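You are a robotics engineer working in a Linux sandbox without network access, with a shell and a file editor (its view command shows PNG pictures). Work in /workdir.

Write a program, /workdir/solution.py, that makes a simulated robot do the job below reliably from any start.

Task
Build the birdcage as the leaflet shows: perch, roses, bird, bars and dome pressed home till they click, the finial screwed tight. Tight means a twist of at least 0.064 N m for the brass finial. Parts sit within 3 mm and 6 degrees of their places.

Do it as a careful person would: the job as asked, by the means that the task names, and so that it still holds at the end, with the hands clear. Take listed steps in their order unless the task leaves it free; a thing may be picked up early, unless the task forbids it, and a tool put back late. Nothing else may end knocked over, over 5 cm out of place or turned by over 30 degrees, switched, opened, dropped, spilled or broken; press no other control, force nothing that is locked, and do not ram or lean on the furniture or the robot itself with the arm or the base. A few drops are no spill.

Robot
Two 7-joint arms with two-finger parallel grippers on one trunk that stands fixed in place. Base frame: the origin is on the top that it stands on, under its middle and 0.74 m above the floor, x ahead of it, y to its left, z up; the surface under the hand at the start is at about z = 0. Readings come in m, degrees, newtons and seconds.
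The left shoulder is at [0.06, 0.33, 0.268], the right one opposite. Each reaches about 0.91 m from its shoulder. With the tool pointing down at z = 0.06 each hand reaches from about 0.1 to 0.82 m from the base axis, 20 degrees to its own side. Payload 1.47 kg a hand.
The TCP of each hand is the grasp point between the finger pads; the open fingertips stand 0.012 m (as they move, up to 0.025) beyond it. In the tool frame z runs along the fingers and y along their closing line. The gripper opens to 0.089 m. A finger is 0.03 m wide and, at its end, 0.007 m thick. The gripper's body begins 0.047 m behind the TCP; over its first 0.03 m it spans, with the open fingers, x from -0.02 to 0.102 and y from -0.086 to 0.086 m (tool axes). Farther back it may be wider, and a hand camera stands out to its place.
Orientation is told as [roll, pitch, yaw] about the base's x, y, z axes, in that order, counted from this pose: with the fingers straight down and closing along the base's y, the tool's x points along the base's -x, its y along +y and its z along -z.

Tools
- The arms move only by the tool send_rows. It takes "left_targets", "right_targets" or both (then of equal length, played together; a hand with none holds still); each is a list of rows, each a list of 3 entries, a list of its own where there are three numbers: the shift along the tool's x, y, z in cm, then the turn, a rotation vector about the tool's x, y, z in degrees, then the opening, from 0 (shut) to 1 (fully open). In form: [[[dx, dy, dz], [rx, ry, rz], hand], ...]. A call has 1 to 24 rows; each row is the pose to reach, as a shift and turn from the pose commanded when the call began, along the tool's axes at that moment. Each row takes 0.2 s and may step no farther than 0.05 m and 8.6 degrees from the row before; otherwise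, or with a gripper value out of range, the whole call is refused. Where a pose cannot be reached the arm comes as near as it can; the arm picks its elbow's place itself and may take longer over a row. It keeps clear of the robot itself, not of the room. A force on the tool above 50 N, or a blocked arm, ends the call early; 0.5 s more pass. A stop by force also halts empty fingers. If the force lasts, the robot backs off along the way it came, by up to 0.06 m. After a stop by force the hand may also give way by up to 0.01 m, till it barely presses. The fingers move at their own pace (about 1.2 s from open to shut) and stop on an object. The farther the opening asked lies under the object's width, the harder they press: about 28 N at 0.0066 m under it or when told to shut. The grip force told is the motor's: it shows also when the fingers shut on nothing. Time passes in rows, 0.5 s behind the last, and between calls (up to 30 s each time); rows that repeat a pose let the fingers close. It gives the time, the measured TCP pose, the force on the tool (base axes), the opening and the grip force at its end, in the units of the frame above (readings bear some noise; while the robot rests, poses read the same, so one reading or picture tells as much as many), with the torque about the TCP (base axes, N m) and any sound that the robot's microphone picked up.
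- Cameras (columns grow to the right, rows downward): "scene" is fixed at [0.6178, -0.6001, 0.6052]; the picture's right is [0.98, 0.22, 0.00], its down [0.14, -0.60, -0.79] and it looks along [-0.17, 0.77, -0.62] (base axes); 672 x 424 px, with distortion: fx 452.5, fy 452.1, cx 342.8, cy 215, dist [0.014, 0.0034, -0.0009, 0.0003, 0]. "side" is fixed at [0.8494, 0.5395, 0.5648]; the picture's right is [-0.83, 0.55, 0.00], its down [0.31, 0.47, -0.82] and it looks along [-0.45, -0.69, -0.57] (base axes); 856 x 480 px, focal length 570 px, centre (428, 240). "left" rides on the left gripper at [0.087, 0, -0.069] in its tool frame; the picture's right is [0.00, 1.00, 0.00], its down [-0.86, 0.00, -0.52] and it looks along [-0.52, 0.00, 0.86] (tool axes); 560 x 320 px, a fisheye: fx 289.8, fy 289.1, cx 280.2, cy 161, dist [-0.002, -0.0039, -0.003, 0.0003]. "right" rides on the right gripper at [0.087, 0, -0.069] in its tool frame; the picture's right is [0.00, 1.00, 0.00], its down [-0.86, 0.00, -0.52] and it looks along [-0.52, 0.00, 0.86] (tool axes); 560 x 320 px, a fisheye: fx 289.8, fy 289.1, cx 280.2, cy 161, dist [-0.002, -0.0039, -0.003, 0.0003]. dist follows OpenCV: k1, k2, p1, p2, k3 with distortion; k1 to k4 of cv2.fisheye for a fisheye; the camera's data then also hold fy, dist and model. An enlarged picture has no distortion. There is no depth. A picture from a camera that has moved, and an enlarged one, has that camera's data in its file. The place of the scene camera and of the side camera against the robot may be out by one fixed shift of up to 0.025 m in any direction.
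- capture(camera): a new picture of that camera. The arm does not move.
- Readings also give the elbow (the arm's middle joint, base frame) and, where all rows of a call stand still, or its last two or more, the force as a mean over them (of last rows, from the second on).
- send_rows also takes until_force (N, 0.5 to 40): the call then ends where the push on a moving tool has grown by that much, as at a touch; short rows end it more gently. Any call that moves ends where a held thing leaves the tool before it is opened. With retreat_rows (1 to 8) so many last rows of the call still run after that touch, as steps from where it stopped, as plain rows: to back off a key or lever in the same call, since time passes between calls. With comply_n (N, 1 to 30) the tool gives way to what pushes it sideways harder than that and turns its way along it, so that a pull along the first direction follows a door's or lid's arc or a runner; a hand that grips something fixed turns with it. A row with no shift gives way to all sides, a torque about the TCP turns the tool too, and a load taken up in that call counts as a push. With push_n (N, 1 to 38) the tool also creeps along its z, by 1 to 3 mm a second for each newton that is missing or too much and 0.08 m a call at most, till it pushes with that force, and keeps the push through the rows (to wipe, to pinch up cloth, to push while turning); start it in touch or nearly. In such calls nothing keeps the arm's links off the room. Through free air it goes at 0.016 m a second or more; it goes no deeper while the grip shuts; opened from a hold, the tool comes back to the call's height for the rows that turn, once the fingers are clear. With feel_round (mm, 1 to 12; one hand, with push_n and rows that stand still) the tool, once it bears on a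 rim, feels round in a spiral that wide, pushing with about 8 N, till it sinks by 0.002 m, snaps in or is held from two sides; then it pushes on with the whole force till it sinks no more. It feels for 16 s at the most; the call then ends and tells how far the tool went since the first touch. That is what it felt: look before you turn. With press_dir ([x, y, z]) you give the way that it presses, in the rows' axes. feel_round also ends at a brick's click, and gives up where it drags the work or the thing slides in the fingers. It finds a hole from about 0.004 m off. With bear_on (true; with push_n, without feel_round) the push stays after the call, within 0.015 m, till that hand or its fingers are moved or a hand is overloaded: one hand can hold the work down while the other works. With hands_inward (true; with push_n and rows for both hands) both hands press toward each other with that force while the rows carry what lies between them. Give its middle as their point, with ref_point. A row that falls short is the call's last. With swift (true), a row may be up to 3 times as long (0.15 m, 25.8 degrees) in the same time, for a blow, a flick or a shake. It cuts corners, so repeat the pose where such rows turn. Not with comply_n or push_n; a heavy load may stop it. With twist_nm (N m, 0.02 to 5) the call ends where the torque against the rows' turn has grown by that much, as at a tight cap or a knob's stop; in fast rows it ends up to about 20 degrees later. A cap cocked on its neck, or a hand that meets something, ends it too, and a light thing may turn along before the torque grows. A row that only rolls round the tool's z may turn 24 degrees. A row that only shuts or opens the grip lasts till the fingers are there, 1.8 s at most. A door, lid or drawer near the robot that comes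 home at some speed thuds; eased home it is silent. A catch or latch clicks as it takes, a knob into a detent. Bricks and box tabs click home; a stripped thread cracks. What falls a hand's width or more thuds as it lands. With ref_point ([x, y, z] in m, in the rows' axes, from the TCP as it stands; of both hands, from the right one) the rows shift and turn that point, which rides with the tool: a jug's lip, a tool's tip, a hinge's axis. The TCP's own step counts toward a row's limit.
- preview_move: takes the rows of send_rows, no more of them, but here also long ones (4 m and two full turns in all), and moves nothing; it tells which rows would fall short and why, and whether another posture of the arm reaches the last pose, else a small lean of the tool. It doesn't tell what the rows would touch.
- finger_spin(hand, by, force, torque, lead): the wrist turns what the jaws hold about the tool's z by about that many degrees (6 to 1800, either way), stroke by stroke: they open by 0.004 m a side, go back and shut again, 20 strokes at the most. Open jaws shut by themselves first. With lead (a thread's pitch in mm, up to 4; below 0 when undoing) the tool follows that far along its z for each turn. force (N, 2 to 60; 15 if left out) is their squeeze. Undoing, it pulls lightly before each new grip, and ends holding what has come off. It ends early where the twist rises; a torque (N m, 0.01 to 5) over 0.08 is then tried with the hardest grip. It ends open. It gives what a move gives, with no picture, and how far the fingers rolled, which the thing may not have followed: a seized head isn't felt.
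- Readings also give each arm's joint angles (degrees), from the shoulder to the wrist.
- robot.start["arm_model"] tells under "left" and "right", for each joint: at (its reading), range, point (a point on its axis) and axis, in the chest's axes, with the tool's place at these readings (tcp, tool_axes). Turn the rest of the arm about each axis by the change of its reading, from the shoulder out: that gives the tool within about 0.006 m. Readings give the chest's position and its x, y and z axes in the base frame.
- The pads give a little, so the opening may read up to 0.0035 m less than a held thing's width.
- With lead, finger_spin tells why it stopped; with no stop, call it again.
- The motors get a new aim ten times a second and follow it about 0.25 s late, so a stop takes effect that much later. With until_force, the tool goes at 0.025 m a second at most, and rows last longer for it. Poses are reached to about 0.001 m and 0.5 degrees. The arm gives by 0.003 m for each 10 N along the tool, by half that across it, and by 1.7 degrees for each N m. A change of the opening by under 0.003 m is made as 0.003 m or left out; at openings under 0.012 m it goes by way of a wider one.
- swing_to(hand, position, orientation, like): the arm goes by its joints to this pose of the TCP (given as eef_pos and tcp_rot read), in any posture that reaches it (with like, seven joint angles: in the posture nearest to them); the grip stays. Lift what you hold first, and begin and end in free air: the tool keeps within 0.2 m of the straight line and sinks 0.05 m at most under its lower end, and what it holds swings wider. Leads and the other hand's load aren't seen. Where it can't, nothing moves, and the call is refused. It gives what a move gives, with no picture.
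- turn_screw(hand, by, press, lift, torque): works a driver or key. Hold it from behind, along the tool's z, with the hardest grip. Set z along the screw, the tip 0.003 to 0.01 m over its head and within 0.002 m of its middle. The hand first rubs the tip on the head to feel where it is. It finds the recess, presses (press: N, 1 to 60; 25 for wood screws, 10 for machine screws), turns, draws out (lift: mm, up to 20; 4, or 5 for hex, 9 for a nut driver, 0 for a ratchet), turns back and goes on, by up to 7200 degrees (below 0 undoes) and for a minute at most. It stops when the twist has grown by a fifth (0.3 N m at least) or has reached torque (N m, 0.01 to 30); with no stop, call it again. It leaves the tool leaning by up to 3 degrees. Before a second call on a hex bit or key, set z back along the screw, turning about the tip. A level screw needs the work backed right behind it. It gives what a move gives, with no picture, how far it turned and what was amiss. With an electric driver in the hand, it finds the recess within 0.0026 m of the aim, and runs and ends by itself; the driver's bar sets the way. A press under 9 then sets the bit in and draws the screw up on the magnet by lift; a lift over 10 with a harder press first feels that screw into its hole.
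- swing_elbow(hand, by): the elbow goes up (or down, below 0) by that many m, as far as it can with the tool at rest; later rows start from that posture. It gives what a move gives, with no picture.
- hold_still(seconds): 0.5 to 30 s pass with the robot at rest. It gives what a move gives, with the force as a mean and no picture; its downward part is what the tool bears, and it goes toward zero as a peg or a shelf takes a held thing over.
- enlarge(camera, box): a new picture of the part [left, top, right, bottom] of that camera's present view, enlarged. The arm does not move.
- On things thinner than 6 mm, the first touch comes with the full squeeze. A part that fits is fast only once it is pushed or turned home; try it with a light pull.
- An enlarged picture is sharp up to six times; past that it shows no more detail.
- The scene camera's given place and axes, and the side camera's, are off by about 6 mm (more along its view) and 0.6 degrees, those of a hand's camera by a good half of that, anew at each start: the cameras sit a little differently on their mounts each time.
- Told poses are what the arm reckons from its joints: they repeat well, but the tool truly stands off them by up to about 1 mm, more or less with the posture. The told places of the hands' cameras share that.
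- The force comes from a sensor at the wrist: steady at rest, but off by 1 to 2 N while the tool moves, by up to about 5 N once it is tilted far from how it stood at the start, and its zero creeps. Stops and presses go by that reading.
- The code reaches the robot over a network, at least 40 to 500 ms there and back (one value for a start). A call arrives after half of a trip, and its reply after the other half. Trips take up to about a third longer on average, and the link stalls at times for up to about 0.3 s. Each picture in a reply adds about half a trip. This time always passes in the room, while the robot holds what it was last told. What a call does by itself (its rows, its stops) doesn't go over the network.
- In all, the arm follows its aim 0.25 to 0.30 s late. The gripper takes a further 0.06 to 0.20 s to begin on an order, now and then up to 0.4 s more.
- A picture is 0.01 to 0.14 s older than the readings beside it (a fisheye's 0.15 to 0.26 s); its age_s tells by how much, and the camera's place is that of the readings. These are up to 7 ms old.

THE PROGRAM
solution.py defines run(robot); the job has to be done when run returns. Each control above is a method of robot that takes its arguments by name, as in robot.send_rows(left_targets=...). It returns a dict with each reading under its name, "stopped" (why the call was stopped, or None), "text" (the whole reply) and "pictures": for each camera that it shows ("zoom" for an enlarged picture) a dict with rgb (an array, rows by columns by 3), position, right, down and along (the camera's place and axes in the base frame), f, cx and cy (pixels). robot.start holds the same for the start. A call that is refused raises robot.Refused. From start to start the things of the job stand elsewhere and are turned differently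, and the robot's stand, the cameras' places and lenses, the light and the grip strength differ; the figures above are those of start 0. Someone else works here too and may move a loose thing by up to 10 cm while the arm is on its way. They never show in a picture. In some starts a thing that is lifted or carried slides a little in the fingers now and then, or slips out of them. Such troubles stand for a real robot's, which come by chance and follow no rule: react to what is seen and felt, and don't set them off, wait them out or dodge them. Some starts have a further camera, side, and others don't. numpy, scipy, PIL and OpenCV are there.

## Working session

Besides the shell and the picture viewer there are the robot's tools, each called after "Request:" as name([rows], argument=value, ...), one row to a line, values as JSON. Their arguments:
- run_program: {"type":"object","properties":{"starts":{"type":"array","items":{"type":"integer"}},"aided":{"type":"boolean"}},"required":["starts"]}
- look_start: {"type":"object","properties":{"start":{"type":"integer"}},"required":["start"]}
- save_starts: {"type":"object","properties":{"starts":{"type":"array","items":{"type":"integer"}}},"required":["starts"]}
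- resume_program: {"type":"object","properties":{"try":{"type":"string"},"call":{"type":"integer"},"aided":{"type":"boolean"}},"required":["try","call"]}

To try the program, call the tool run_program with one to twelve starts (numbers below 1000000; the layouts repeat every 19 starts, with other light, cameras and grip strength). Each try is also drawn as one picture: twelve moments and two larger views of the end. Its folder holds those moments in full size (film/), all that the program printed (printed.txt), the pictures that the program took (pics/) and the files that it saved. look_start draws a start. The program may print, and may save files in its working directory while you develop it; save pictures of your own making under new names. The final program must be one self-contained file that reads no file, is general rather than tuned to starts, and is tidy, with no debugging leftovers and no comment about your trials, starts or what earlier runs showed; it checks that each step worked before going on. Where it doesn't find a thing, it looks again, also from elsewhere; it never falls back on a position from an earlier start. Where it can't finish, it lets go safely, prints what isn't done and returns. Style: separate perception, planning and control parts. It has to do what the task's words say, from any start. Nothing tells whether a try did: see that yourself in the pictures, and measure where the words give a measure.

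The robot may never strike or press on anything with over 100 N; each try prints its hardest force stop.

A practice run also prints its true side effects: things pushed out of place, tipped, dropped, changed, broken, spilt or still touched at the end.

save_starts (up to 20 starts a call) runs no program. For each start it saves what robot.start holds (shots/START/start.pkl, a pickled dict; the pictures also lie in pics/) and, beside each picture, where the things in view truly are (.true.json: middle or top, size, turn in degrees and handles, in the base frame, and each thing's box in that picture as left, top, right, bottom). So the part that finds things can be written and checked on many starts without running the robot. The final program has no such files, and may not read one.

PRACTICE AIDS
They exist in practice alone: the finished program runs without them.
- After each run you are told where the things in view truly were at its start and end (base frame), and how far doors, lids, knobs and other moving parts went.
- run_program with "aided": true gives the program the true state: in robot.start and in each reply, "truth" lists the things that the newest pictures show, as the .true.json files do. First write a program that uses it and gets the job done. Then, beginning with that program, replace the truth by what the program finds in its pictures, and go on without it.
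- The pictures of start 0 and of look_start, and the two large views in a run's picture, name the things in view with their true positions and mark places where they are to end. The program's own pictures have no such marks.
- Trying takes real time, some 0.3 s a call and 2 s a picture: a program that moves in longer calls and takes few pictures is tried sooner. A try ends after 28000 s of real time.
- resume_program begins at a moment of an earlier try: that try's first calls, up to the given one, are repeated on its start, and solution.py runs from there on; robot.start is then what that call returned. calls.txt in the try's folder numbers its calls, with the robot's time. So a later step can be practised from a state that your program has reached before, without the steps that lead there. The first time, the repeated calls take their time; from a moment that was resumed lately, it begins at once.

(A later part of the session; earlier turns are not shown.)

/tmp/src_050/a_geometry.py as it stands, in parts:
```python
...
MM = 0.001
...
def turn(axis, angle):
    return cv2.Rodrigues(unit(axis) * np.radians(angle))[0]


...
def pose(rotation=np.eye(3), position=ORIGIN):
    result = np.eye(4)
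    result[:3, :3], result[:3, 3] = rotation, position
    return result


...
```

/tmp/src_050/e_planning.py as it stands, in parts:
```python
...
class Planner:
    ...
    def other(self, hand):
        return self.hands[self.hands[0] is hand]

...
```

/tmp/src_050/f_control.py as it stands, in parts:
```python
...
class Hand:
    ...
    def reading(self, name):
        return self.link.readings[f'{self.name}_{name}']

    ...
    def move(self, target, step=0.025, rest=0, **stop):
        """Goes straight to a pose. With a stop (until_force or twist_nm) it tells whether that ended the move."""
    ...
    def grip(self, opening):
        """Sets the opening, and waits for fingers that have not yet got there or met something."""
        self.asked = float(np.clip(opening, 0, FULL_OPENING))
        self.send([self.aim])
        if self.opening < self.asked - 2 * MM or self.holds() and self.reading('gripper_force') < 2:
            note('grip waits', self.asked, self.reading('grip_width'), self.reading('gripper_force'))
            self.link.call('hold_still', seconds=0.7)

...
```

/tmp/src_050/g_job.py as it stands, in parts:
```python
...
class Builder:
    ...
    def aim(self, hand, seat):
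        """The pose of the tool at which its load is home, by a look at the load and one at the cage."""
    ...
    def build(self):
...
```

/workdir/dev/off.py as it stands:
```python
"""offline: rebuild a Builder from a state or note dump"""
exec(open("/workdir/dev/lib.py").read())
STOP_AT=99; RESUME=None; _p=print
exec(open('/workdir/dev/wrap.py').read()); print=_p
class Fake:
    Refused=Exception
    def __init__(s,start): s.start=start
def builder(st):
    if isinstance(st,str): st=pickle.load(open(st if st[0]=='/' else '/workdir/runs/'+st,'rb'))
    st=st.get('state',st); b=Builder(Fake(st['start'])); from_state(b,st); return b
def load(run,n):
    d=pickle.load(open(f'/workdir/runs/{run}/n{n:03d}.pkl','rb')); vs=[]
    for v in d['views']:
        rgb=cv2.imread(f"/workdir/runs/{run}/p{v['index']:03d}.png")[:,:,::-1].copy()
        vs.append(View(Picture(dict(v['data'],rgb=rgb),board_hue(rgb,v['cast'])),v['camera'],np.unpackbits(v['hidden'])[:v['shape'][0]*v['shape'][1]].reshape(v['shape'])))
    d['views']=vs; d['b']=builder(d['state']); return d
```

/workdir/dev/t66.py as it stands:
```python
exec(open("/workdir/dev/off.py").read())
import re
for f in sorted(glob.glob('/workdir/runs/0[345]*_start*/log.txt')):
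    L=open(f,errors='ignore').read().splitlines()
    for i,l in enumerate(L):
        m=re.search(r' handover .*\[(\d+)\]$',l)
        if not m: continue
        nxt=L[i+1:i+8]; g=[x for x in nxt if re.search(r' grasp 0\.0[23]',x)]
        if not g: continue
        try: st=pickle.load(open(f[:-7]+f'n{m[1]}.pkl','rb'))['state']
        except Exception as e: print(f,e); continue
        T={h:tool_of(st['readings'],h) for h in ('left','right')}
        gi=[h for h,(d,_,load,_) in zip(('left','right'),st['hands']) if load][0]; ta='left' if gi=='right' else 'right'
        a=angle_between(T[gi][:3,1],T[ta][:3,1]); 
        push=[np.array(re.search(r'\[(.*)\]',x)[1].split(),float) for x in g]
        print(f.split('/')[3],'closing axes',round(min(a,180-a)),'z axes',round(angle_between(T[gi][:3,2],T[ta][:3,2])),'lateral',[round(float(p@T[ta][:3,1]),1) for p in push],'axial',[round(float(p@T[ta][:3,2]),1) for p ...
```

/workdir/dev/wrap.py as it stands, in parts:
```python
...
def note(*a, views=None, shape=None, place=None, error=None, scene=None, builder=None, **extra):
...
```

```bash
cd /workdir && python3 dev/t66.py 2>&1 | tail -20; for f in runs/0[345]*_start*/log.txt; do awk -v F=$f '/ handover /{h=1;n=0;next} h&&n<6{n++; if($0~/grasp 0\.0[23]/ || $0~/crack/) print F, substr($0,1,120)} ' $f; done | head -50
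```

```text
030_start65 closing axes 4 z axes 180 lateral [-0.3] axial [-0.2] 
031_start92 closing axes 47 z axes 180 lateral [0.4, 0.5] axial [-0.7, -2.4] 
031_start94 closing axes 0 z axes 180 lateral [-2.1, -2.0] axial [-1.1, -1.3] 
032_start107 closing axes 0 z axes 180 lateral [0.1] axial [1.1] 
032_start108 closing axes 4 z axes 180 lateral [2.9, 3.0] axial [2.6, 2.6] 
032_start111 closing axes 2 z axes 180 lateral [-3.9] axial [5.9] 
032_start111 closing axes 2 z axes 180 lateral [-1.8, -1.4] axial [-2.2, -2.1] 
035_start114 closing axes 0 z axes 180 lateral [0.4, 0.1, -0.3, -0.8] axial [0.2, 0.5, 0.2, 0.3] 
035_start116 closing axes 2 z axes 180 lateral [2.5, 2.2, 3.4, 3.2] axial [-0.3, -0.1, -0.9, -0.9] 
035_start118 closing axes 41 z axes 180 lateral [-0.4, 0.2, 0.2] axial [-0.6, -0.8, -0.7] 
036_start136 closing axes 0 z axes 180 lateral [-0.2, -0.3, -0.4] axial [-0.4, -0.2, -0.3] CRACK
042_start155 closing axes 1 z axes 180 lateral [1.5, 0.5] axial [-0.9, -0.8] 
050_start163 closing axes 2 z axes 180 lateral [-0.7, -1.0, -0.7] axial [-1.7, -1.5, -1.5] CRACK
runs/030_start65/log.txt  321  633.5   154 grasp 0.0297 0.0324 5.7 [-0.3  0.2  0.2]
runs/031_start92/log.txt  462  995.8   292 grasp 0.0297 0.0312 3.7 [-0.9 -0.7  0.1]
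runs/031_start92/log.txt  463  997.1   292 grasp 0.0266 0.0297 11.2 [-1.4 -2.4  0.2]
runs/031_start94/log.txt  256  475.4   315 grasp 0.0297 0.0309 2.7 [-3.2  1.1  2. ]
runs/031_start94/log.txt  257  476.5   315 grasp 0.0263 0.0309 10 [-3.1  1.3  1.9]
runs/032_start107/log.txt  213  372.5   160 grasp 0.0297 0.0328 6.6 [-0.9  1.1  1.7]
runs/032_start108/log.txt  320  611.5   132 grasp 0.0297 0.0323 4.5 [-2.9  2.6 -0.6]
runs/032_start108/log.txt  321  613.2   132 grasp 0.02665 0.0319 11 [-3.   2.6 -0.6]
runs/032_start111/log.txt  444  902.1   276 grasp 0.0297 0.0324 7.6 [2.9 5.9 4.3]
runs/032_start111/log.txt  542 1115.1   362 grasp 0.0297 0.0304 0.6 [-2.3  2.2  1.2]
runs/032_start111/log.txt  543 1116.7   362 grasp 0.0258 0.03 12.9 [-1.9  2.1  1.2]
runs/035_start114/log.txt  294  641.0   179 grasp 0.0297 0.03 0.7 [ 0.5 -0.2 -0.2]
runs/035_start114/log.txt  295  642.6   179 grasp 0.0257 0.03 10.7 [ 0.3 -0.5 -0.3]
runs/035_start114/log.txt  297  646.4   179 grasp 0.02408 0.0291 12 [-0.2 -0.2 -0.3]
runs/035_start114/log.txt  299  649.4   179 grasp 0.02277 0.0285 13.3 [-0.8 -0.3 -0.2]
runs/035_start116/log.txt  316  640.1   282 grasp 0.0297 0.0326 7.9 [-2.4 -0.3 -0.8]
runs/035_start116/log.txt  318  642.4   282 grasp 0.02741 0.0323 11.7 [-2.1 -0.1 -0.7]
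runs/035_start116/log.txt  320  645.1   282 grasp 0.02603 0.0317 12.5 [-3.4 -0.9 -0.6]
runs/035_start116/log.txt  322  647.9   282 grasp 0.02484 0.0304 14.1 [-3.1 -0.9 -0.8]
runs/035_start118/log.txt  259  467.2   254 grasp 0.0297 0.03 0.3 [-0.2  0.6 -0.3]
runs/035_start118/log.txt  260  468.3   254 grasp 0.0256 0.0296 7.4 [-0.2  0.8  0.3]
runs/035_start118/log.txt  262  470.3   254 grasp 0.0232 0.0292 14.6 [0.1 0.7 0.2]
runs/036_start136/log.txt  359  750.5   351     send_rows stopped in row 1 (right hand): the held thing left the tool; the commanded pose is now t
runs/036_start136/log.txt  359  750.5   351 grasp 0.0297 0.028 18.5 [-0.1 -0.4  0.6]
runs/036_start136/log.txt  361  753.3   351 grasp 0.02875 0.0292 0 [ 0.1 -0.2  0.5]
runs/036_start136/log.txt  362  754.6   351 grasp 0.02458 0.0288 14.8 [ 0.2 -0.3  0.6]
runs/042_start155/log.txt  351  711.3   221 grasp 0.027 0.0307 8.3 [-1.6 -0.9  1. ]
runs/042_start155/log.txt  353  713.9   221 grasp 0.02481 0.0307 13.4 [-0.6 -0.8  0.9]
runs/050_start163/log.txt  293  557.5   140 grasp 0.027 0.03 9.3 [-0.2  1.7 -1.6]
runs/050_start163/log.txt  295  560.9   140     send_rows None ['heard: crack'] 
runs/050_start163/log.txt  295  560.9   140 grasp 0.02505 0.0288 10.9 [-0.4  1.5 -1.9]
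runs/050_start163/log.txt  297  564.3   140 grasp 0.02348 0.028 14.2 [-0.1  1.5 -1.9]
```

```bash
cd /workdir && cat L; grep -n -i -B14 -A6 "did not close\|met something" runs/050_start161/log.txt | cut -c1-170 | head -130
```

```text
#!/bin/bash
# L run [from-call] [to-call] : log without routes and survey lists
awk -v a=${2:-0} -v b=${3:-99999} '$1+0>=a && $1+0<=b && $0 !~ /^        / && $4!="route" && $0 !~ /changed by as much/' /workdir/runs/$1/log.txt | tr -s ' ' | cut -c1-${W:-170}
166- 239  453.4    72 press [-0.1 -0.2  2.4] [ 0.1  0.  -0.1  0.   0.   0. ]
167- 240  454.5    72 press [0.5 0.3 3.7] [-0.1    -0.2    -0.3     0.0718 -0.0696  0.    ]
168- 241  455.7    72     send_rows None ['heard: snap'] 
169- 241  455.7    72 press [0.5 0.2 4.2] [-0.3  -0.4  -1.1   0.07 -0.07 -0.1 ]
170- 242  456.8    72 tamped True [-0.0248 -0.4919  0.6703]
171- 243  458.6    72 step 3
172- 244  460.6    74 route right [0.3996 0.0215 0.111 ] [ 0.42  -0.419  0.3  ] [ 0.42  -0.419  0.3  ] [ 37. -29. -40. 125. -19.  79. -56.]
173- 245  462.9    74 route left [0.42  0.421 0.3  ] [0.4869 0.0007 0.1445] [0.4869 0.0007 0.1445] [  55.   19.  -19.  108.    7.   54. -147.]
174- 248  466.9    74 inspect bird True 0.2631 [0.4861 0.001  0.0236] [ 0.7553 -0.547  -0.3611] [019]
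175- 248  466.9    75 pick left 60 False [0.4698 0.0114 0.0532] [-0.337   0.1485 -0.9297] 0.0158
176- 249  470.5    75 route left [0.4869 0.0007 0.1445] [0.485  0.0047 0.0951] [0.485  0.0047 0.0951] [ 50.  39. -19.  84.  15.  81.  -8.]
177- 252  475.4    75 inspect bird True 0.2631 [0.4868 0.0003 0.0236] [ 0.7559 -0.5486 -0.3572] [020]
178- 256  482.7    75 grasp 0 0 22.9 [-0.3 -0.3  0.6]
179- 257  484.0    75 
180: 257  484.0    75 PRINT The fingers did not close on the bird.
181- 257  484.0    76 way out left [ 0.  0. 45.]
182- 258  487.3    76 step 3
183- 259  490.4    76 route left [0.4707 0.0111 0.0983] [0.42  0.421 0.3  ] [0.42  0.421 0.3  ] [ 36. -29. -41. 125. -19.  79. -56.]
184- 260  492.9    76 route right [ 0.42  -0.419  0.3  ] [0.4868 0.0003 0.1444] [0.4868 0.0003 0.1444] [ 55.  19. -19. 108.   7.  54. 153.]
185- 263  499.3    77 inspect bird True 0.6366 [ 0.4879 -0.0003  0.0236] [ 0.7215 -0.5836 -0.3727] [021]
186- 263  499.3    77 pick right 36 False [0.4715 0.0111 0.0507] [-0.3316  0.1814 -0.9258] 0.0158
--
632- 893 1524.5   133 press [ 0.4  0.4 21. ] [-0.2     0.2    -0.4    -0.2132 -0.1859  0.0031]
633- 894 1525.6   133     send_rows None ['heard: snap'] 
634- 894 1525.6   133 press [ 2.  -2.8 20.1] [-0.1   0.5  -1.3  -0.42 -0.27  0.01]
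635- 895 1528.0   133 pressed True [ 0.0908  0.5768 -0.0449]
636- 897 1530.9   133 step 14
637- 898 1537.8   137 route left [0.3774 0.0025 0.259 ] [0.42  0.421 0.3  ] [0.42  0.421 0.3  ] [ 36. -29. -41. 125. -19.  79. -56.]
638- 899 1542.6   138 route right [ 0.42  -0.419  0.3  ] [0.263  0.3033 0.227 ] [0.263  0.3033 0.137 ] [  74.   43.   -3.   55.    2.   82. -109.]
639- 903 1548.4   138 inspect finial True 0.7107 [0.2629 0.3015 0.0142] [-0.0004 -0.0015  1.    ] [074]
640- 903 1548.4   142 pick right 1 True [0.2629 0.3015 0.0296] [ 0.0004  0.0015 -1.    ] 0.036
641- 904 1554.6   142 route right [0.263  0.3033 0.137 ] [0.2629 0.3014 0.0746] [0.2629 0.3014 0.0746] [74. 48. -3. 73.  3. 60. -6.]
642- 907 1558.9   143 inspect finial True 0.7107 [0.2629 0.3016 0.014 ] [-0.0012 -0.0006  1.    ] [075]
643- 910 1564.6   143     send_rows stopped in row 4 (right hand): the force on the tool changed by as much as was asked; the commanded pose now lies on the row's line, a
644- 910 1564.6   143 reach touched 5.981 [-0.5 -0.7  0.8]
645- 910 1564.6   143 
646: 910 1564.6   143 PRINT The right hand met something on its way in.
647- 910 1564.6   143 way out right [ 0.02  0.08 45.  ]
648- 911 1567.9   143 step 14
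649- 912 1573.3   147 route right [0.2626 0.3017 0.0804] [0.2629 0.3016 0.1375] [0.2629 0.3016 0.1375] [  74.   44.   -3.   68.    2.   68. -139.]
650- 915 1578.1   147 inspect finial True 0.6598 [0.2626 0.3013 0.0138] [-0.0012 -0.001   1.    ] [076]
651- 915 1578.1   151 pick right 1 True [0.2626 0.3013 0.0292] [ 0.0012  0.001  -1.    ] 0.036
652- 916 1583.8   151 route right [0.2629 0.3016 0.1375] [0.2626 0.3012 0.0742] [0.2626 0.3012 0.0742] [ 74.  48.  -3.  73.   2.  60. -35.]
653- 919 1588.1   151 inspect finial True 0.6598 [0.2629 0.3013 0.0137] [0.0004 0.     1.    ] [077]
654- 919 1588.1   155 pick right 1 True [0.2629 0.3013 0.0291] [-0.0004 -0.     -1.    ] 0.036
655- 920 1593.0   155 route right [0.2626 0.3012 0.0742] [0.2629 0.3013 0.0741] [0.2629 0.3013 0.0741] [ 74.  48.  -3.  73.   3.  60. -34.]
656- 923 1595.3   155 inspect finial True 0.6598 [0.2629 0.3013 0.0137] [0.0014 0.0003 1.    ] [078]
657- 926 1600.9   155     send_rows stopped in row 3 (right hand): the force on the tool changed by as much as was asked; the commanded pose now lies on the row's line, a
658- 926 1600.9   155 reach touched 6.793 [-0.2  0.4  0.9]
659- 926 1600.9   155 
660: 926 1600.9   155 PRINT The right hand met something on its way in.
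661- 926 1600.9   155 way out right [-0.08 -0.02 45.  ]
662- 927 1604.2   155 step 14
663- 928 1606.0   156 route right [0.2629 0.3015 0.1259] [ 0.42  -0.419  0.435] [ 0.42  -0.419  0.3  ] [ 41. -24. -39. 100. -15.  99. -58.]
664- 931 1613.4   156 route left [0.42  0.421 0.3  ] [0.3815 0.148  0.2696] [0.3815 0.148  0.2696] [ 50. -34. -31. 144.  14.  55. -75.]
665- 936 1616.3   157 route left [0.3815 0.148  0.2696] [0.3815 0.298  0.2696] [0.3815 0.298  0.2696] [ 40. -41. -44. 141.   4.  70. -88.]
666- 941 1620.0   157 route left [0.3815 0.298  0.2696] [0.3815 0.478  0.2696] [0.3815 0.478  0.2696] [  41.  -34.  -68.  122.   -2.   84. -109.]
```

```bash
cd /workdir && W=170 ./L 050_start163 225 305; ls runs/050_start163/state_0[12]*; cat build.py; ls dev/
```

```text
 225 419.6 78 grasp 0.027 0.0312 16.1 [-0.2 -0.4 0.4]
 225 419.6 79 withdrawal [ 1.62 -6.05 44.56] 0
 234 436.2 79 swing_to stopped (left hand): the held thing left the tool; the commanded pose is now the measured one ['heard: thud'] 
 234 436.2 79 
 234 436.2 79 PRINT The rose slipped out of the fingers.
 234 436.2 79 step 2
 267 466.7 87 survey [019]
 267 466.7 87 step 2 surveyed
 271 502.5 123 inspect rose True 0.7055 [ 0.4119 -0.1021 0.023 ] [-0.3741 0.3741 -0.8486] [020]
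 275 510.4 123 inspect rose True 0.7055 [ 0.4134 -0.1022 0.023 ] [-0.4582 0.2646 -0.8486] [021]
 275 510.4 124 pick right 35 False [ 0.4267 -0.1099 0.0476] [-0.4582 0.2646 -0.8486] 0.0158
 279 516.1 124 inspect rose True 0.7055 [ 0.4136 -0.1022 0.023 ] [-0.4888 0.2025 -0.8486] [022]
 283 524.0 124 grasp 0 0.004 25.5 [0.5 0.3 0.6]
 283 524.0 124 withdrawal [22. -9.11 38.19] 0
 289 549.5 140 handover 0.6455 [1.34 0.21 0.07 0. 0. 0. ] [023]
 293 557.5 140 grasp 0.027 0.03 9.3 [-0.2 1.7 -1.6]
 295 560.9 140 send_rows None ['heard: crack'] 
 295 560.9 140 grasp 0.02505 0.0288 10.9 [-0.4 1.5 -1.9]
 297 564.3 140 grasp 0.02348 0.028 14.2 [-0.1 1.5 -1.9]
 302 572.8 140 refused swing_to was refused: it found no way there; nothing moved
 304 576.0 140 refused swing_to was refused: it found no way there; nothing moved
 305 576.0 140 refused swing_to was refused: it found no way there; nothing moved
runs/050_start163/state_0122.pkl
runs/050_start163/state_0140.pkl
runs/050_start163/state_0181.pkl
runs/050_start163/state_0207.pkl
runs/050_start163/state_0234.pkl
runs/050_start163/state_0267.pkl
"""build.py final | dev [stop=N] [resume=path] [exp=file]"""
import sys,glob,ast,base64
src=''.join(open(f).read() for f in sorted(glob.glob('/workdir/src/*.py')))
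opt=dict(a.split('=') for a in sys.argv[2:])
if sys.argv[1]=='final':
    drop=set()
    for n in ast.walk(ast.parse(src)):
        if isinstance(n,ast.Expr) and isinstance(n.value,ast.Call) and getattr(n.value.func,'id','')=='note': drop|=set(range(n.lineno,n.end_lineno+1))
    src=''.join(l for i,l in enumerate(src.splitlines(True),1) if i not in drop)
else:
    res=base64.b64encode(open(opt['resume'],'rb').read()).decode() if 'resume' in opt else None
    src+=f"\n\nSTOP_AT={opt.get('stop',99)}\nRESUME={res!r}\n"+open('/workdir/dev/wrap.py').read()
    if 'exp' in opt: src+='\n'+open(opt['exp']).read()
compile(src,'solution.py','exec')
open('/workdir/solution.py','w').write(src)
print(len(src.splitlines()),'lines')
cat.py
collect.py
collect2.py
e1.py
e2.py
e3.py
e5.py
ed.py
eyes.pkl
lib.py
off.py
redo.py
refine.py
t1.py
t10.py
t11.py
t12.py
t13.py
t14.py
t15.py
t16.py
t17.py
t18.py
t19.py
t2.py
t20.py
t21.py
t22.py
t23.py
t24.py
t25.py
t26.py
t27.py
t28.py
t29.py
t3.py
t30.py
t31.py
t32.py
t33.py
t34.py
t35.py
t36.py
t37.py
t38.py
t39.py
t4.py
t40.py
t41.py
t42.py
t43.py
t5.py
t50.py
t51.py
t52.py
t53.py
t54.py
t55.py
t56.py
t57.py
t58.py
t59.py
t6.py
t60.py
t61.py
t62.py
t63.py
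t64.py
t65.py
t66.py
t7.py
t8.py
t9.py
wrap.py
x1.py
x2.py
x3.py
x3.tpl
x4.py
```

```bash
cd /workdir && grep -h -E "grasp 0\.0(27|2[0-6])" runs/0{42,50}_start*/log.txt | awk '{print $5,$6,$7}' | head -90 | column -c 160
```

```text
bash: column: command not found
```

```bash
cd /workdir && grep -h -E "grasp 0\.0(27|2[0-6])" runs/0{42,50}_start*/log.txt | awk '{printf "%s/%s/%s  ", $5,$6,$7} NR%6==0{print ""}'; cat dev/wrap.py; cat dev/x4.py
```

```text
0.027/0.0324/15.7  0.027/0.0308/7.8  0.02469/0.0304/15.9  0.027/0.032/11  0.02545/0.032/16.1  0.027/0.0313/8  
0.02474/0.031/12.8  0.02362/0.0302/18.5  0.027/0.0315/15.9  0.027/0.0303/12.3  0.02576/0.0297/12.3  0.02452/0.0297/17.1  
0.027/0.0309/13.4  0.027/0.0304/10.2  0.02526/0.0304/15.4  0.027/0.0317/12.8  0.02588/0.0317/18.3  0.027/0.0304/6.2  
0.02431/0.0299/13.3  0.027/0.0319/13.4  0.027/0.0319/13.1  0.027/0.0305/8.1  0.02476/0.03/15.5  0.027/0.0305/7.9  
0.02471/0.0305/16  0.027/0.0326/17.1  0.027/0.032/16.8  0.027/0.0311/11.1  0.02548/0.0311/13.6  0.027/0.0292/3  
0.02355/0.0288/11.3  0.02207/0.0288/16.2  0.027/0.0328/16.8  0.027/0.0328/18.3  0.027/0.0297/6.2  0.02431/0.0292/12.6  
0.02314/0.0292/15.3  0.027/0.0313/10.4  0.02531/0.0313/15.7  0.027/0.0307/9.1  0.025/0.0307/12.6  0.02383/0.0307/16.4  
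0.027/0.0303/6.1  0.02429/0.03/11.9  0.02295/0.03/16.5  0.02705/0.0307/8  0.02479/0.0307/12.4  0.02357/0.0307/16.3  
0.027/0.0307/8.3  0.02481/0.0307/13.4  0.027/0.0307/6.7  0.02443/0.0304/16  0.027/0.0323/13.2  0.027/0.0319/10.5  
0.02533/0.0319/16.2  0.027/0.0313/9.3  0.02505/0.0313/15.7  0.027/0.0314/9  0.02498/0.0307/15.8  0.027/0.0307/6.5  
0.02438/0.0304/13.7  0.027/0.0304/12.5  0.02581/0.0304/16.1  0.027/0.0304/10.4  0.02531/0.03/15.4  0.027/0.0308/14  
0.027/0.032/12.3  0.02576/0.032/16.3  0.027/0.0307/8.2  0.02479/0.0305/13.8  0.027/0.0315/13  0.02593/0.0315/16  
0.027/0.032/13.1  0.027/0.0312/13.5  0.027/0.0304/9.6  0.02512/0.0304/15.8  0.027/0.0296/5.5  0.02414/0.0292/15.5  
0.027/0.0312/16.1  0.027/0.03/9.3  0.02505/0.0288/10.9  0.02348/0.028/14.2  0.027/0.0307/8  0.02474/0.0307/12.8  
0.02362/0.0307/16.7  0.02686/0.0328/14.2  0.02586/0.0312/12  0.02455/0.0312/16  0.027/0.0307/9.8  0.02517/0.0307/13.5  
0.027/0.0319/16.7  0.027/0.0308/13.3  0.027/0.0317/14.5  0.027/0.0304/12.5  0.02581/0.0304/14.8  0.027/0.0308/10.7  
0.02538/0.0308/15.1  0.027/0.0296/3.1  0.02357/0.0293/14.1  0.027/0.0304/8  0.02474/0.03/13.6  0.027/0.0316/13.1  


# ---------------------------------------------------------------- development wrapper
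import base64, pickle, time, traceback, os
np.set_printoptions(precision=4, suppress=True, linewidth=200)
KINDS = {k.name: k for k in (plinth, ring, dome, bird, rose, finial, perch, bar, stand)}
_D = dict(calls=0, t=0.0, log=None, n=0, rec=[], truth={}, pics=0)


class _Stop(Exception):
    pass


def _thing(t): return t and (t.kind.name, t.place, t.score)
def _unthing(t): return t and Thing(KINDS[t[0]], t[1], t[2])


def to_state(b):
    s = b.scene
    sc = {k: v for k, v in vars(s).items() if k not in ('loose', 'plinth', 'built')}
    hands = []
    for h in b.hands:
        d = {k: v for k, v in vars(h).items() if k not in ('link', 'arm', 'lens', 'load', 'held_by')}
        lens = h.lens and {k: getattr(h.lens, k) for k in ('size', 'focal', 'centre', 'fisheye')}
        hands.append((d, lens, _thing(h.load), h.load and vars(h.held_by)))
    return dict(scene=sc, loose=[_thing(t) for t in s.loose], plinth=_thing(s.plinth), built=[_thing(t) for t in s.built],
                hands=hands, start={k: v for k, v in _D['start'].items() if k not in ('pictures', 'truth')},
                readings={k: v for k, v in b.link.readings.items() if k not in ('pictures', 'truth')}, call=_D['calls'])


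def from_state(b, st):
    s = b.scene
    vars(s).update(st['scene']); s.leaflet = (np.atleast_1d(s.leaflet[0]), *s.leaflet[1:])
    s.loose, s.plinth, s.built = [_unthing(t) for t in st['loose']], _unthing(st['plinth']), [_unthing(t) for t in st['built']]
    for h, (d, lens, load, held) in zip(b.hands, st['hands']):
        vars(h).update(d)
        if lens:
            h.lens = Picture.__new__(Picture); vars(h.lens).update(lens)
        h.load, h.held_by = _unthing(load), held and Grasp(**held)
    b.link.readings = st['readings']


def _overlay(view, items, error=None):
    v = view if error is None else replace(view, camera=view.camera @ error)
    im = (255 * (v.picture.rgb[:, :, ::-1] / 255.) ** 0.7).astype(np.uint8).copy()
    im[v.hidden > 0] = im[v.hidden > 0] // 2 + np.uint8([60, 0, 0])
    for sh, pl in items:
        if v.picture.contains(v.project(carry(pl, sh.cloud))).any():
            for u in joined(outline(sh, pl, v))[1][::2]:
                cv2.circle(im, tuple(np.round(u * 16).astype(int)), 8, (0, 255, 0), -1, cv2.LINE_AA, 4)
    return im


def _packed(v):
    p = v.picture
    return dict(index=p.index, camera=v.camera, hidden=np.packbits(v.hidden > 0), shape=v.hidden.shape, cast=p.cast, data=p.data)


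_picture_init = Picture.__init__


def _picture(self, data, cast):
    _picture_init(self, data, cast)
    self.rgb, self.index, self.cast = data['rgb'], data.get('index'), cast
    self.data = {k: v for k, v in data.items() if k != 'rgb'}


Picture.__init__ = _picture


def note(*a, views=None, shape=None, place=None, error=None, scene=None, builder=None, **extra):
    if _D['log'] is None:
        return
    tag = ''
    if views is not None:
        _D['n'] += 1
        tag = f" [{_D['n']:03d}]"
        items = [(t.kind.shape, t.place) for t in scene.things()] if scene else [(shape, place)]
        ims = [_overlay(v, items, error) for v in (views[::3] if scene else views[-4:])]
        top = max(im.shape[0] for im in ims)
        ims = [cv2.copyMakeBorder(im, 0, top - im.shape[0], 0, 0, cv2.BORDER_CONSTANT) for im in ims]
        cv2.imwrite(f"n{_D['n']:03d}_{a[0]}.jpg", np.vstack([np.hstack(ims[:3]), np.hstack(ims[3:])]) if len(ims) == 6 else np.hstack(ims))
        pickle.dump(dict(views=[_packed(v) for v in views], place=place, error=error, text=a, truth=dict(_D['truth']),
                         state=to_state(_D['builder'])), open(f"n{_D['n']:03d}.pkl", 'wb'))
    text = ' '.join(f'{x:.4g}' if isinstance(x, float) else str(np.round(x, 2) if isinstance(x, np.ndarray) and np.abs(x).max() > 1.01 else x) for x in a)
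    print(f"{_D['calls']:4d} {_D['t']:6.1f} {time.process_time():5.0f} {text}{tag}", file=_D['log'], flush=True)
    if scene:
        for t in scene.things():
            print('       ', t.kind.name, f'{t.score:.2f}', (t.middle / MM).round(1), t.place[:3, 2].round(2), file=_D['log'], flush=True)
    if builder:
        pickle.dump(to_state(builder), open(f"state_{_D['calls']:04d}.pkl", 'wb'))
        if len(builder.scene.built) >= STOP_AT and builder.scene.known:
            raise _Stop


class _Robot:
    def __init__(self, robot, start):
        self._robot, self.start, self.Refused = robot, start, robot.Refused

    def __getattr__(self, name):
        def call(**k):
            _D['calls'] += 1
            r = getattr(self._robot, name)(**k)
            _D['t'] = r.get('time_s', _D['t'])
            for p in r.get('pictures', {}).values():
                _D['pics'] += 1
                p['index'] = _D['pics']
                cv2.imwrite(f"p{_D['pics']:03d}.png", p['rgb'][:, :, ::-1])
            if r.get('truth'):
                _D['truth'] = {i: t for i, t in enumerate(r['truth'])}
            heard = [l for l in r['text'].splitlines() if l.startswith('heard')]
            if heard or r.get('stopped') or name == 'finger_spin':
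                note('   ', name, r.get('stopped'), heard, r['text'] if name == 'finger_spin' else '')
            return r
        return call


_print = print


def print(*a, **k):
    _print(*a, **k)
    if 'file' not in k:
        note('PRINT', *a)


def run(robot):
    _D['log'] = open('log.txt', 'w')
    import faulthandler, resource
    faulthandler.enable(_D['log'])
    note('limits', resource.getrlimit(resource.RLIMIT_AS), resource.getrlimit(resource.RLIMIT_DATA), resource.getrlimit(resource.RLIMIT_CPU), cv2.__version__)
    state = RESUME and pickle.loads(base64.b64decode(RESUME))
    _D['start'] = state['start'] if state else robot.start
    _D['calls'] = state['call'] if state else 0
    b = _D['builder'] = Builder(_Robot(robot, _D['start']))
    if state:
        from_state(b, state)
    try:
        if 'experiment' in globals():
            experiment(b)
        else:
            b.build()
    except _Stop:
        pass
    except Exception:
        print(traceback.format_exc()[-1500:])
    print('built', len(b.scene.built), 'time', round(_D['t']), 'cpu', round(time.process_time()), 'MB', resource.getrusage(resource.RUSAGE_SELF).ru_maxrss // 1024)
def experiment(b):
    hand = b.holder(); kind, seat = STEPS[len(b.scene.built)]
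    goal = (b.scene.plinth.place @ seat)[:3, 3]
    tool = shifted(hand.aim, goal - carry(hand.aim, hand.load.place[:3, 3]))
    b.attempt(b.screw_on, hand, shifted(tool, 6 * MM * Y))
    def drop():
        tool = b.aim(hand, seat)
        hand.move(shifted(tool, 20 * MM * Z))
        hand.leave(6 * MM, 0)
        raise Loss('the finial was dropped on purpose')
    b.attempt(drop)
    b.build()
```

```bash
cd /workdir && cat > dev/x5.py <<'EOF'
def experiment(b):
    plain = Hand.grip_lightly
    def cycling(self, first):
        if not b.plan.other(self).load:
            return plain(self, first)
        for wide, tight, n in ((0.0437, 0.027, 14), (0.034, 0.025, 14), (0.032, 0.025, 14), (0.032, 0.0235, 10)):
            for i in range(n):
                self.grip(wide)
                w0 = self.reading('grip_width')
                self.grip(tight)
                note('cycle', wide, tight, w0, self.reading('grip_width'), self.reading('gripper_force'), self.push)
        raise _Stop
    Hand.grip_lightly = cycling
    b.build()
EOF
python3 build.py dev resume=runs/050_start163/state_0267.pkl exp=dev/x5.py
```

```text
2490 lines
```

Request:
resume_program(try="050_start163", call=267)

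```text
start 163: the program ran to its end; ended at 698 s after 131 calls; force stops 0; side effects: bc rose broken; bc rose is still touched; picture: runs/051_start163/film.png
truly, at the start (base frame, m): green cage ring middle [0.475, -0.205, 0.024], turned 90.0 degrees; turned perch middle [0.264, -0.098, 0.008], turned -8.0 degrees; china bluebird middle [0.541, 0.19, 0.021], turned 91.0 degrees; mauve paper rose middle [0.553, 0.056, 0.022], turned -163.0 degrees; mauve paper rose middle [0.385, 0.098, 0.022], turned -106.0 degrees; cage bar middle [0.345, -0.125, 0.076], turned 90.0 degrees; cage bar middle [0.345, -0.17, 0.076], turned 90.0 degrees; cage bar middle [0.345, -0.215, 0.076], turned 90.0 degrees; cage bar middle [0.345, -0.26, 0.076], turned 90.0 degrees; cage bar middle [0.345, 0.125, 0.076], turned 90.0 degrees; cage bar middle [0.345, 0.17, 0.076], turned 90.0 degrees; cage bar middle [0.345, 0.215, 0.076], turned 90.0 degrees; cage bar middle [0.345, 0.26, 0.076], turned 90.0 degrees; wire dome middle [0.46, 0.205, 0.05], turned 90.0 degrees; brass finial middle [0.547, 0.259, 0.025], turned 11.0 degrees; green cage plinth middle [0.38, 0.0, 0.02], turned 90.0 degrees
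truly, at the end (base frame, m): green cage ring middle [0.475, -0.205, 0.024], turned 90.0 degrees; turned perch middle [0.379, -0.001, 0.043], turned -171.0 degrees; china bluebird middle [0.541, 0.19, 0.021], turned 91.0 degrees; mauve paper rose middle [0.4, -0.022, 0.03], turned 154.0 degrees; mauve paper rose middle [0.461, 0.003, 0.167], turned -14.0 degrees; cage bar middle [0.345, -0.125, 0.076], turned 90.0 degrees; cage bar middle [0.345, -0.17, 0.076], turned 90.0 degrees; cage bar middle [0.345, -0.215, 0.076], turned 90.0 degrees; cage bar middle [0.345, -0.26, 0.076], turned 90.0 degrees; cage bar middle [0.345, 0.125, 0.076], turned 90.0 degrees; cage bar middle [0.345, 0.17, 0.076], turned 90.0 degrees; cage bar middle [0.345, 0.215, 0.076], turned 90.0 degrees; cage bar middle [0.345, 0.26, 0.076], turned 90.0 degrees; wire dome middle [0.46, 0.205, 0.05], turned 90.0 degrees; brass finial middle [0.547, 0.259, 0.025], turned 11.0 degrees; pink project board middle [0.43, 0.0, 0.014], turned 90.0 degrees
built 2 time 698 cpu 54 MB 216
```

```bash
cd /workdir && W=170 ./L 051_start163
```

```text
 0 0.0 1 limits (-1, -1) (-1, -1) (-1, -1) 4.12.0
 267 0.0 1 step 2
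 271 502.5 39 inspect rose True 0.7095 [ 0.4122 -0.1021 0.023 ] [-0.3741 0.3741 -0.8486] [001]
 275 510.6 40 inspect rose True 0.7095 [ 0.4134 -0.1024 0.023 ] [-0.4582 0.2646 -0.8486] [002]
 275 510.6 40 pick right 35 False [ 0.4267 -0.1101 0.0476] [-0.4582 0.2646 -0.8486] 0.0158
 279 516.4 40 inspect rose True 0.7095 [ 0.4137 -0.1022 0.023 ] [-0.4582 0.2646 -0.8486] [003]
 283 523.9 40 grasp 0 0.004 25.9 [0.2 0.1 0.2]
 283 523.9 40 withdrawal [ 20.62 -11.9 38.19] 0
 291 549.8 54 handover 0.68 [ 2.66 -0.02 0.04 0. 0. 0. ] [004]
 296 558.7 54 cycle 0.0437 0.027 0.0432 0.0304 9.9 [-0.4 1.4 -1.7]
 298 561.6 54 cycle 0.0437 0.027 0.0432 0.0304 9.8 [-0.3 1.4 -1.9]
 300 564.4 54 cycle 0.0437 0.027 0.0432 0.0304 10.6 [-0.2 1.5 -1.8]
 302 567.3 54 cycle 0.0437 0.027 0.0432 0.0304 10.4 [ 0.5 1.4 -1.7]
 304 570.2 54 cycle 0.0437 0.027 0.0432 0.0304 12.3 [ 0. 1.5 -1.8]
 306 573.1 54 cycle 0.0437 0.027 0.044 0.0304 10 [ 0. 1.5 -1.8]
 308 576.0 54 cycle 0.0437 0.027 0.0432 0.0304 9.8 [ 0. 1.4 -1.9]
 310 578.9 54 cycle 0.0437 0.027 0.0432 0.0304 9.7 [ 0.1 1.4 -1.8]
 312 581.8 54 cycle 0.0437 0.027 0.0432 0.0304 10 [-0.1 1.4 -1.8]
 314 584.7 54 cycle 0.0437 0.027 0.0432 0.0304 10.5 [ 0.1 1.4 -1.8]
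 316 587.4 54 cycle 0.0437 0.027 0.0432 0.0304 9.6 [-0.5 1.2 -1.9]
 318 590.3 54 cycle 0.0437 0.027 0.0432 0.0304 9.8 [-0.3 1.2 -2. ]
 320 593.4 54 cycle 0.0437 0.027 0.0432 0.0304 9.8 [-0.2 1.3 -1.9]
 322 596.3 54 cycle 0.0437 0.027 0.0432 0.0304 10.8 [-0.1 1.4 -1.9]
 324 599.4 54 send_rows None ['heard: crack'] 
 324 599.4 54 cycle 0.034 0.025 0.034 0.0288 11.7 [-1.1 2.4 -1.7]
 326 601.9 54 cycle 0.034 0.025 0.034 0.0288 12.7 [-0.4 1.4 -2. ]
 328 604.2 54 cycle 0.034 0.025 0.0336 0.0288 12.9 [-0.2 1.2 -2. ]
 330 606.7 54 cycle 0.034 0.025 0.0336 0.0288 13.3 [-0.1 1.3 -1.9]
 332 610.3 54 cycle 0.034 0.025 0.0336 0.0288 13 [-0.2 1.5 -2.1]
 334 613.3 54 cycle 0.034 0.025 0.0336 0.0288 12.9 [-0.6 1.5 -2.2]
 336 616.0 54 cycle 0.034 0.025 0.0336 0.0288 12.6 [-0.4 1.5 -2. ]
 338 618.5 54 cycle 0.034 0.025 0.0336 0.0288 13.3 [-0.4 1.5 -2. ]
 340 621.5 54 cycle 0.034 0.025 0.0336 0.0288 12.3 [-0.4 1.4 -2.2]
 342 624.6 54 cycle 0.034 0.025 0.0336 0.0288 13.3 [-0.4 1.5 -2.1]
 344 627.1 54 cycle 0.034 0.025 0.0336 0.0288 13.4 [-0.4 1.5 -2. ]
 346 629.6 54 cycle 0.034 0.025 0.0336 0.0288 12.8 [-0.5 1.6 -2.1]
 348 631.9 54 cycle 0.034 0.025 0.0336 0.0288 13.6 [-0.5 1.4 -2. ]
 350 634.9 54 cycle 0.034 0.025 0.0336 0.0288 13 [-0.4 1.6 -2. ]
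 352 637.1 54 cycle 0.032 0.025 0.0316 0.0288 14.1 [ 0.3 2.1 -2.2]
 354 639.4 54 cycle 0.032 0.025 0.0316 0.0288 13.3 [-0.1 1.5 -2. ]
 356 642.3 54 cycle 0.032 0.025 0.0316 0.0288 12.9 [-0.3 1.5 -2.1]
 358 645.3 54 cycle 0.032 0.025 0.0316 0.0288 13.4 [ 0.7 2.2 -2.2]
 360 647.9 54 cycle 0.032 0.025 0.0316 0.0288 12.9 [-0.4 1.5 -2.1]
 362 650.4 54 cycle 0.032 0.025 0.0316 0.0288 13.7 [-0.9 2.3 -1.8]
 364 652.9 54 cycle 0.032 0.025 0.0316 0.0288 12.7 [-0.5 1.6 -2.1]
 366 655.8 54 cycle 0.032 0.025 0.0316 0.0288 12.9 [-0.4 1.6 -2.1]
 368 658.0 54 cycle 0.032 0.025 0.0316 0.0288 12.8 [-0.3 1.6 -2.1]
 370 660.5 54 cycle 0.032 0.025 0.0316 0.0288 13.3 [-0.4 1.4 -2.1]
 372 663.0 54 cycle 0.032 0.025 0.0316 0.0288 13.2 [-0.4 1.4 -2.2]
 374 665.9 54 cycle 0.032 0.025 0.0316 0.0288 13.2 [-0.4 1.4 -2.2]
 376 668.1 54 cycle 0.032 0.025 0.0316 0.0288 12.6 [-0.4 1.4 -2.2]
 378 670.6 54 cycle 0.032 0.025 0.0316 0.0288 13.2 [-0.4 1.3 -2.4]
 380 674.2 54 cycle 0.032 0.0235 0.0316 0.028 14 [-0.5 1.3 -2.2]
 382 676.7 54 cycle 0.032 0.0235 0.0316 0.028 14.5 [-0.4 1.3 -2.3]
 384 679.2 54 cycle 0.032 0.0235 0.0316 0.0276 14.9 [-0.4 1.4 -2.1]
 386 681.7 54 cycle 0.032 0.0235 0.0316 0.0276 14.9 [-0.4 1.5 -2.2]
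 388 684.2 54 cycle 0.032 0.0235 0.0316 0.0276 14.8 [-0.4 1.4 -2.2]
 390 686.7 54 cycle 0.032 0.0235 0.0324 0.0276 15.2 [-0.8 1.4 -2.3]
 392 689.7 54 cycle 0.032 0.0235 0.0324 0.0276 14.5 [-1. 2.1 -2. ]
 394 692.4 54 cycle 0.032 0.0235 0.0316 0.028 13 [-0.7 1.4 -2.2]
 396 695.7 54 cycle 0.032 0.0235 0.0316 0.0276 14.6 [-0.4 1.6 -2.4]
 398 698.1 54 cycle 0.032 0.0235 0.0316 0.028 13.8 [-0.3 1.5 -2.3]
 398 698.1 54 PRINT built 2 time 698 cpu 54 MB 216
```

```bash
cd /workdir && cat > dev/x5.py <<'EOF'
def experiment(b):
    plain = Hand.grip_lightly
    def cycling(self, first):
        if not b.plan.other(self).load:
            return plain(self, first)
        home, rng = self.aim, np.random.default_rng(1)
        for tight, n in ((0.0285, 40), (0.027, 40), (0.026, 30), (0.025, 30)):
            for i in range(n):
                self.grip(0.0437)
                d = rng.uniform(-1, 1, 3) * (2, 1.2, 1.0) * MM - 0.3 * MM * Z
                roll = rng.uniform(-30, 30)
                self.move(home @ pose(turn(Z, roll), d))
                self.grip(tight)
                note('cycle', tight, d / MM, roll, self.reading('grip_width'), self.reading('gripper_force'), self.push @ self.aim[:3, :3])
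        raise _Stop
    Hand.grip_lightly = cycling
    b.build()
EOF
python3 build.py dev resume=runs/050_start163/state_0267.pkl exp=dev/x5.py
```

```text
2493 lines
```

Request:
resume_program(try="050_start163", call=267)

```text
start 163: the program ran to its end; ended at 1193 s after 447 calls; force stops 0; side effects: bc rose is still touched; picture: runs/052_start163/film.png
truly, at the start (base frame, m): green cage ring middle [0.475, -0.205, 0.024], turned 90.0 degrees; turned perch middle [0.264, -0.098, 0.008], turned -8.0 degrees; china bluebird middle [0.541, 0.19, 0.021], turned 91.0 degrees; mauve paper rose middle [0.553, 0.056, 0.022], turned -163.0 degrees; mauve paper rose middle [0.385, 0.098, 0.022], turned -106.0 degrees; cage bar middle [0.345, -0.125, 0.076], turned 90.0 degrees; cage bar middle [0.345, -0.17, 0.076], turned 90.0 degrees; cage bar middle [0.345, -0.215, 0.076], turned 90.0 degrees; cage bar middle [0.345, -0.26, 0.076], turned 90.0 degrees; cage bar middle [0.345, 0.125, 0.076], turned 90.0 degrees; cage bar middle [0.345, 0.17, 0.076], turned 90.0 degrees; cage bar middle [0.345, 0.215, 0.076], turned 90.0 degrees; cage bar middle [0.345, 0.26, 0.076], turned 90.0 degrees; wire dome middle [0.46, 0.205, 0.05], turned 90.0 degrees; brass finial middle [0.547, 0.259, 0.025], turned 11.0 degrees; green cage plinth middle [0.38, 0.0, 0.02], turned 90.0 degrees
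truly, at the end (base frame, m): green cage ring middle [0.475, -0.205, 0.024], turned 90.0 degrees; turned perch middle [0.379, -0.001, 0.043], turned -171.0 degrees; china bluebird middle [0.541, 0.19, 0.021], turned 91.0 degrees; mauve paper rose middle [0.4, -0.022, 0.03], turned 154.0 degrees; mauve paper rose middle [0.46, 0.003, 0.169], turned -12.0 degrees; cage bar middle [0.345, -0.125, 0.076], turned 90.0 degrees; cage bar middle [0.345, -0.17, 0.076], turned 90.0 degrees; cage bar middle [0.345, -0.215, 0.076], turned 90.0 degrees; cage bar middle [0.345, -0.26, 0.076], turned 90.0 degrees; cage bar middle [0.345, 0.125, 0.076], turned 90.0 degrees; cage bar middle [0.345, 0.17, 0.076], turned 90.0 degrees; cage bar middle [0.345, 0.215, 0.076], turned 90.0 degrees; cage bar middle [0.345, 0.26, 0.076], turned 90.0 degrees; wire dome middle [0.46, 0.205, 0.05], turned 90.0 degrees; brass finial middle [0.547, 0.259, 0.025], turned 11.0 degrees; pink project board middle [0.43, 0.0, 0.014], turned 90.0 degrees
built 2 time 1193 cpu 49 MB 216
```

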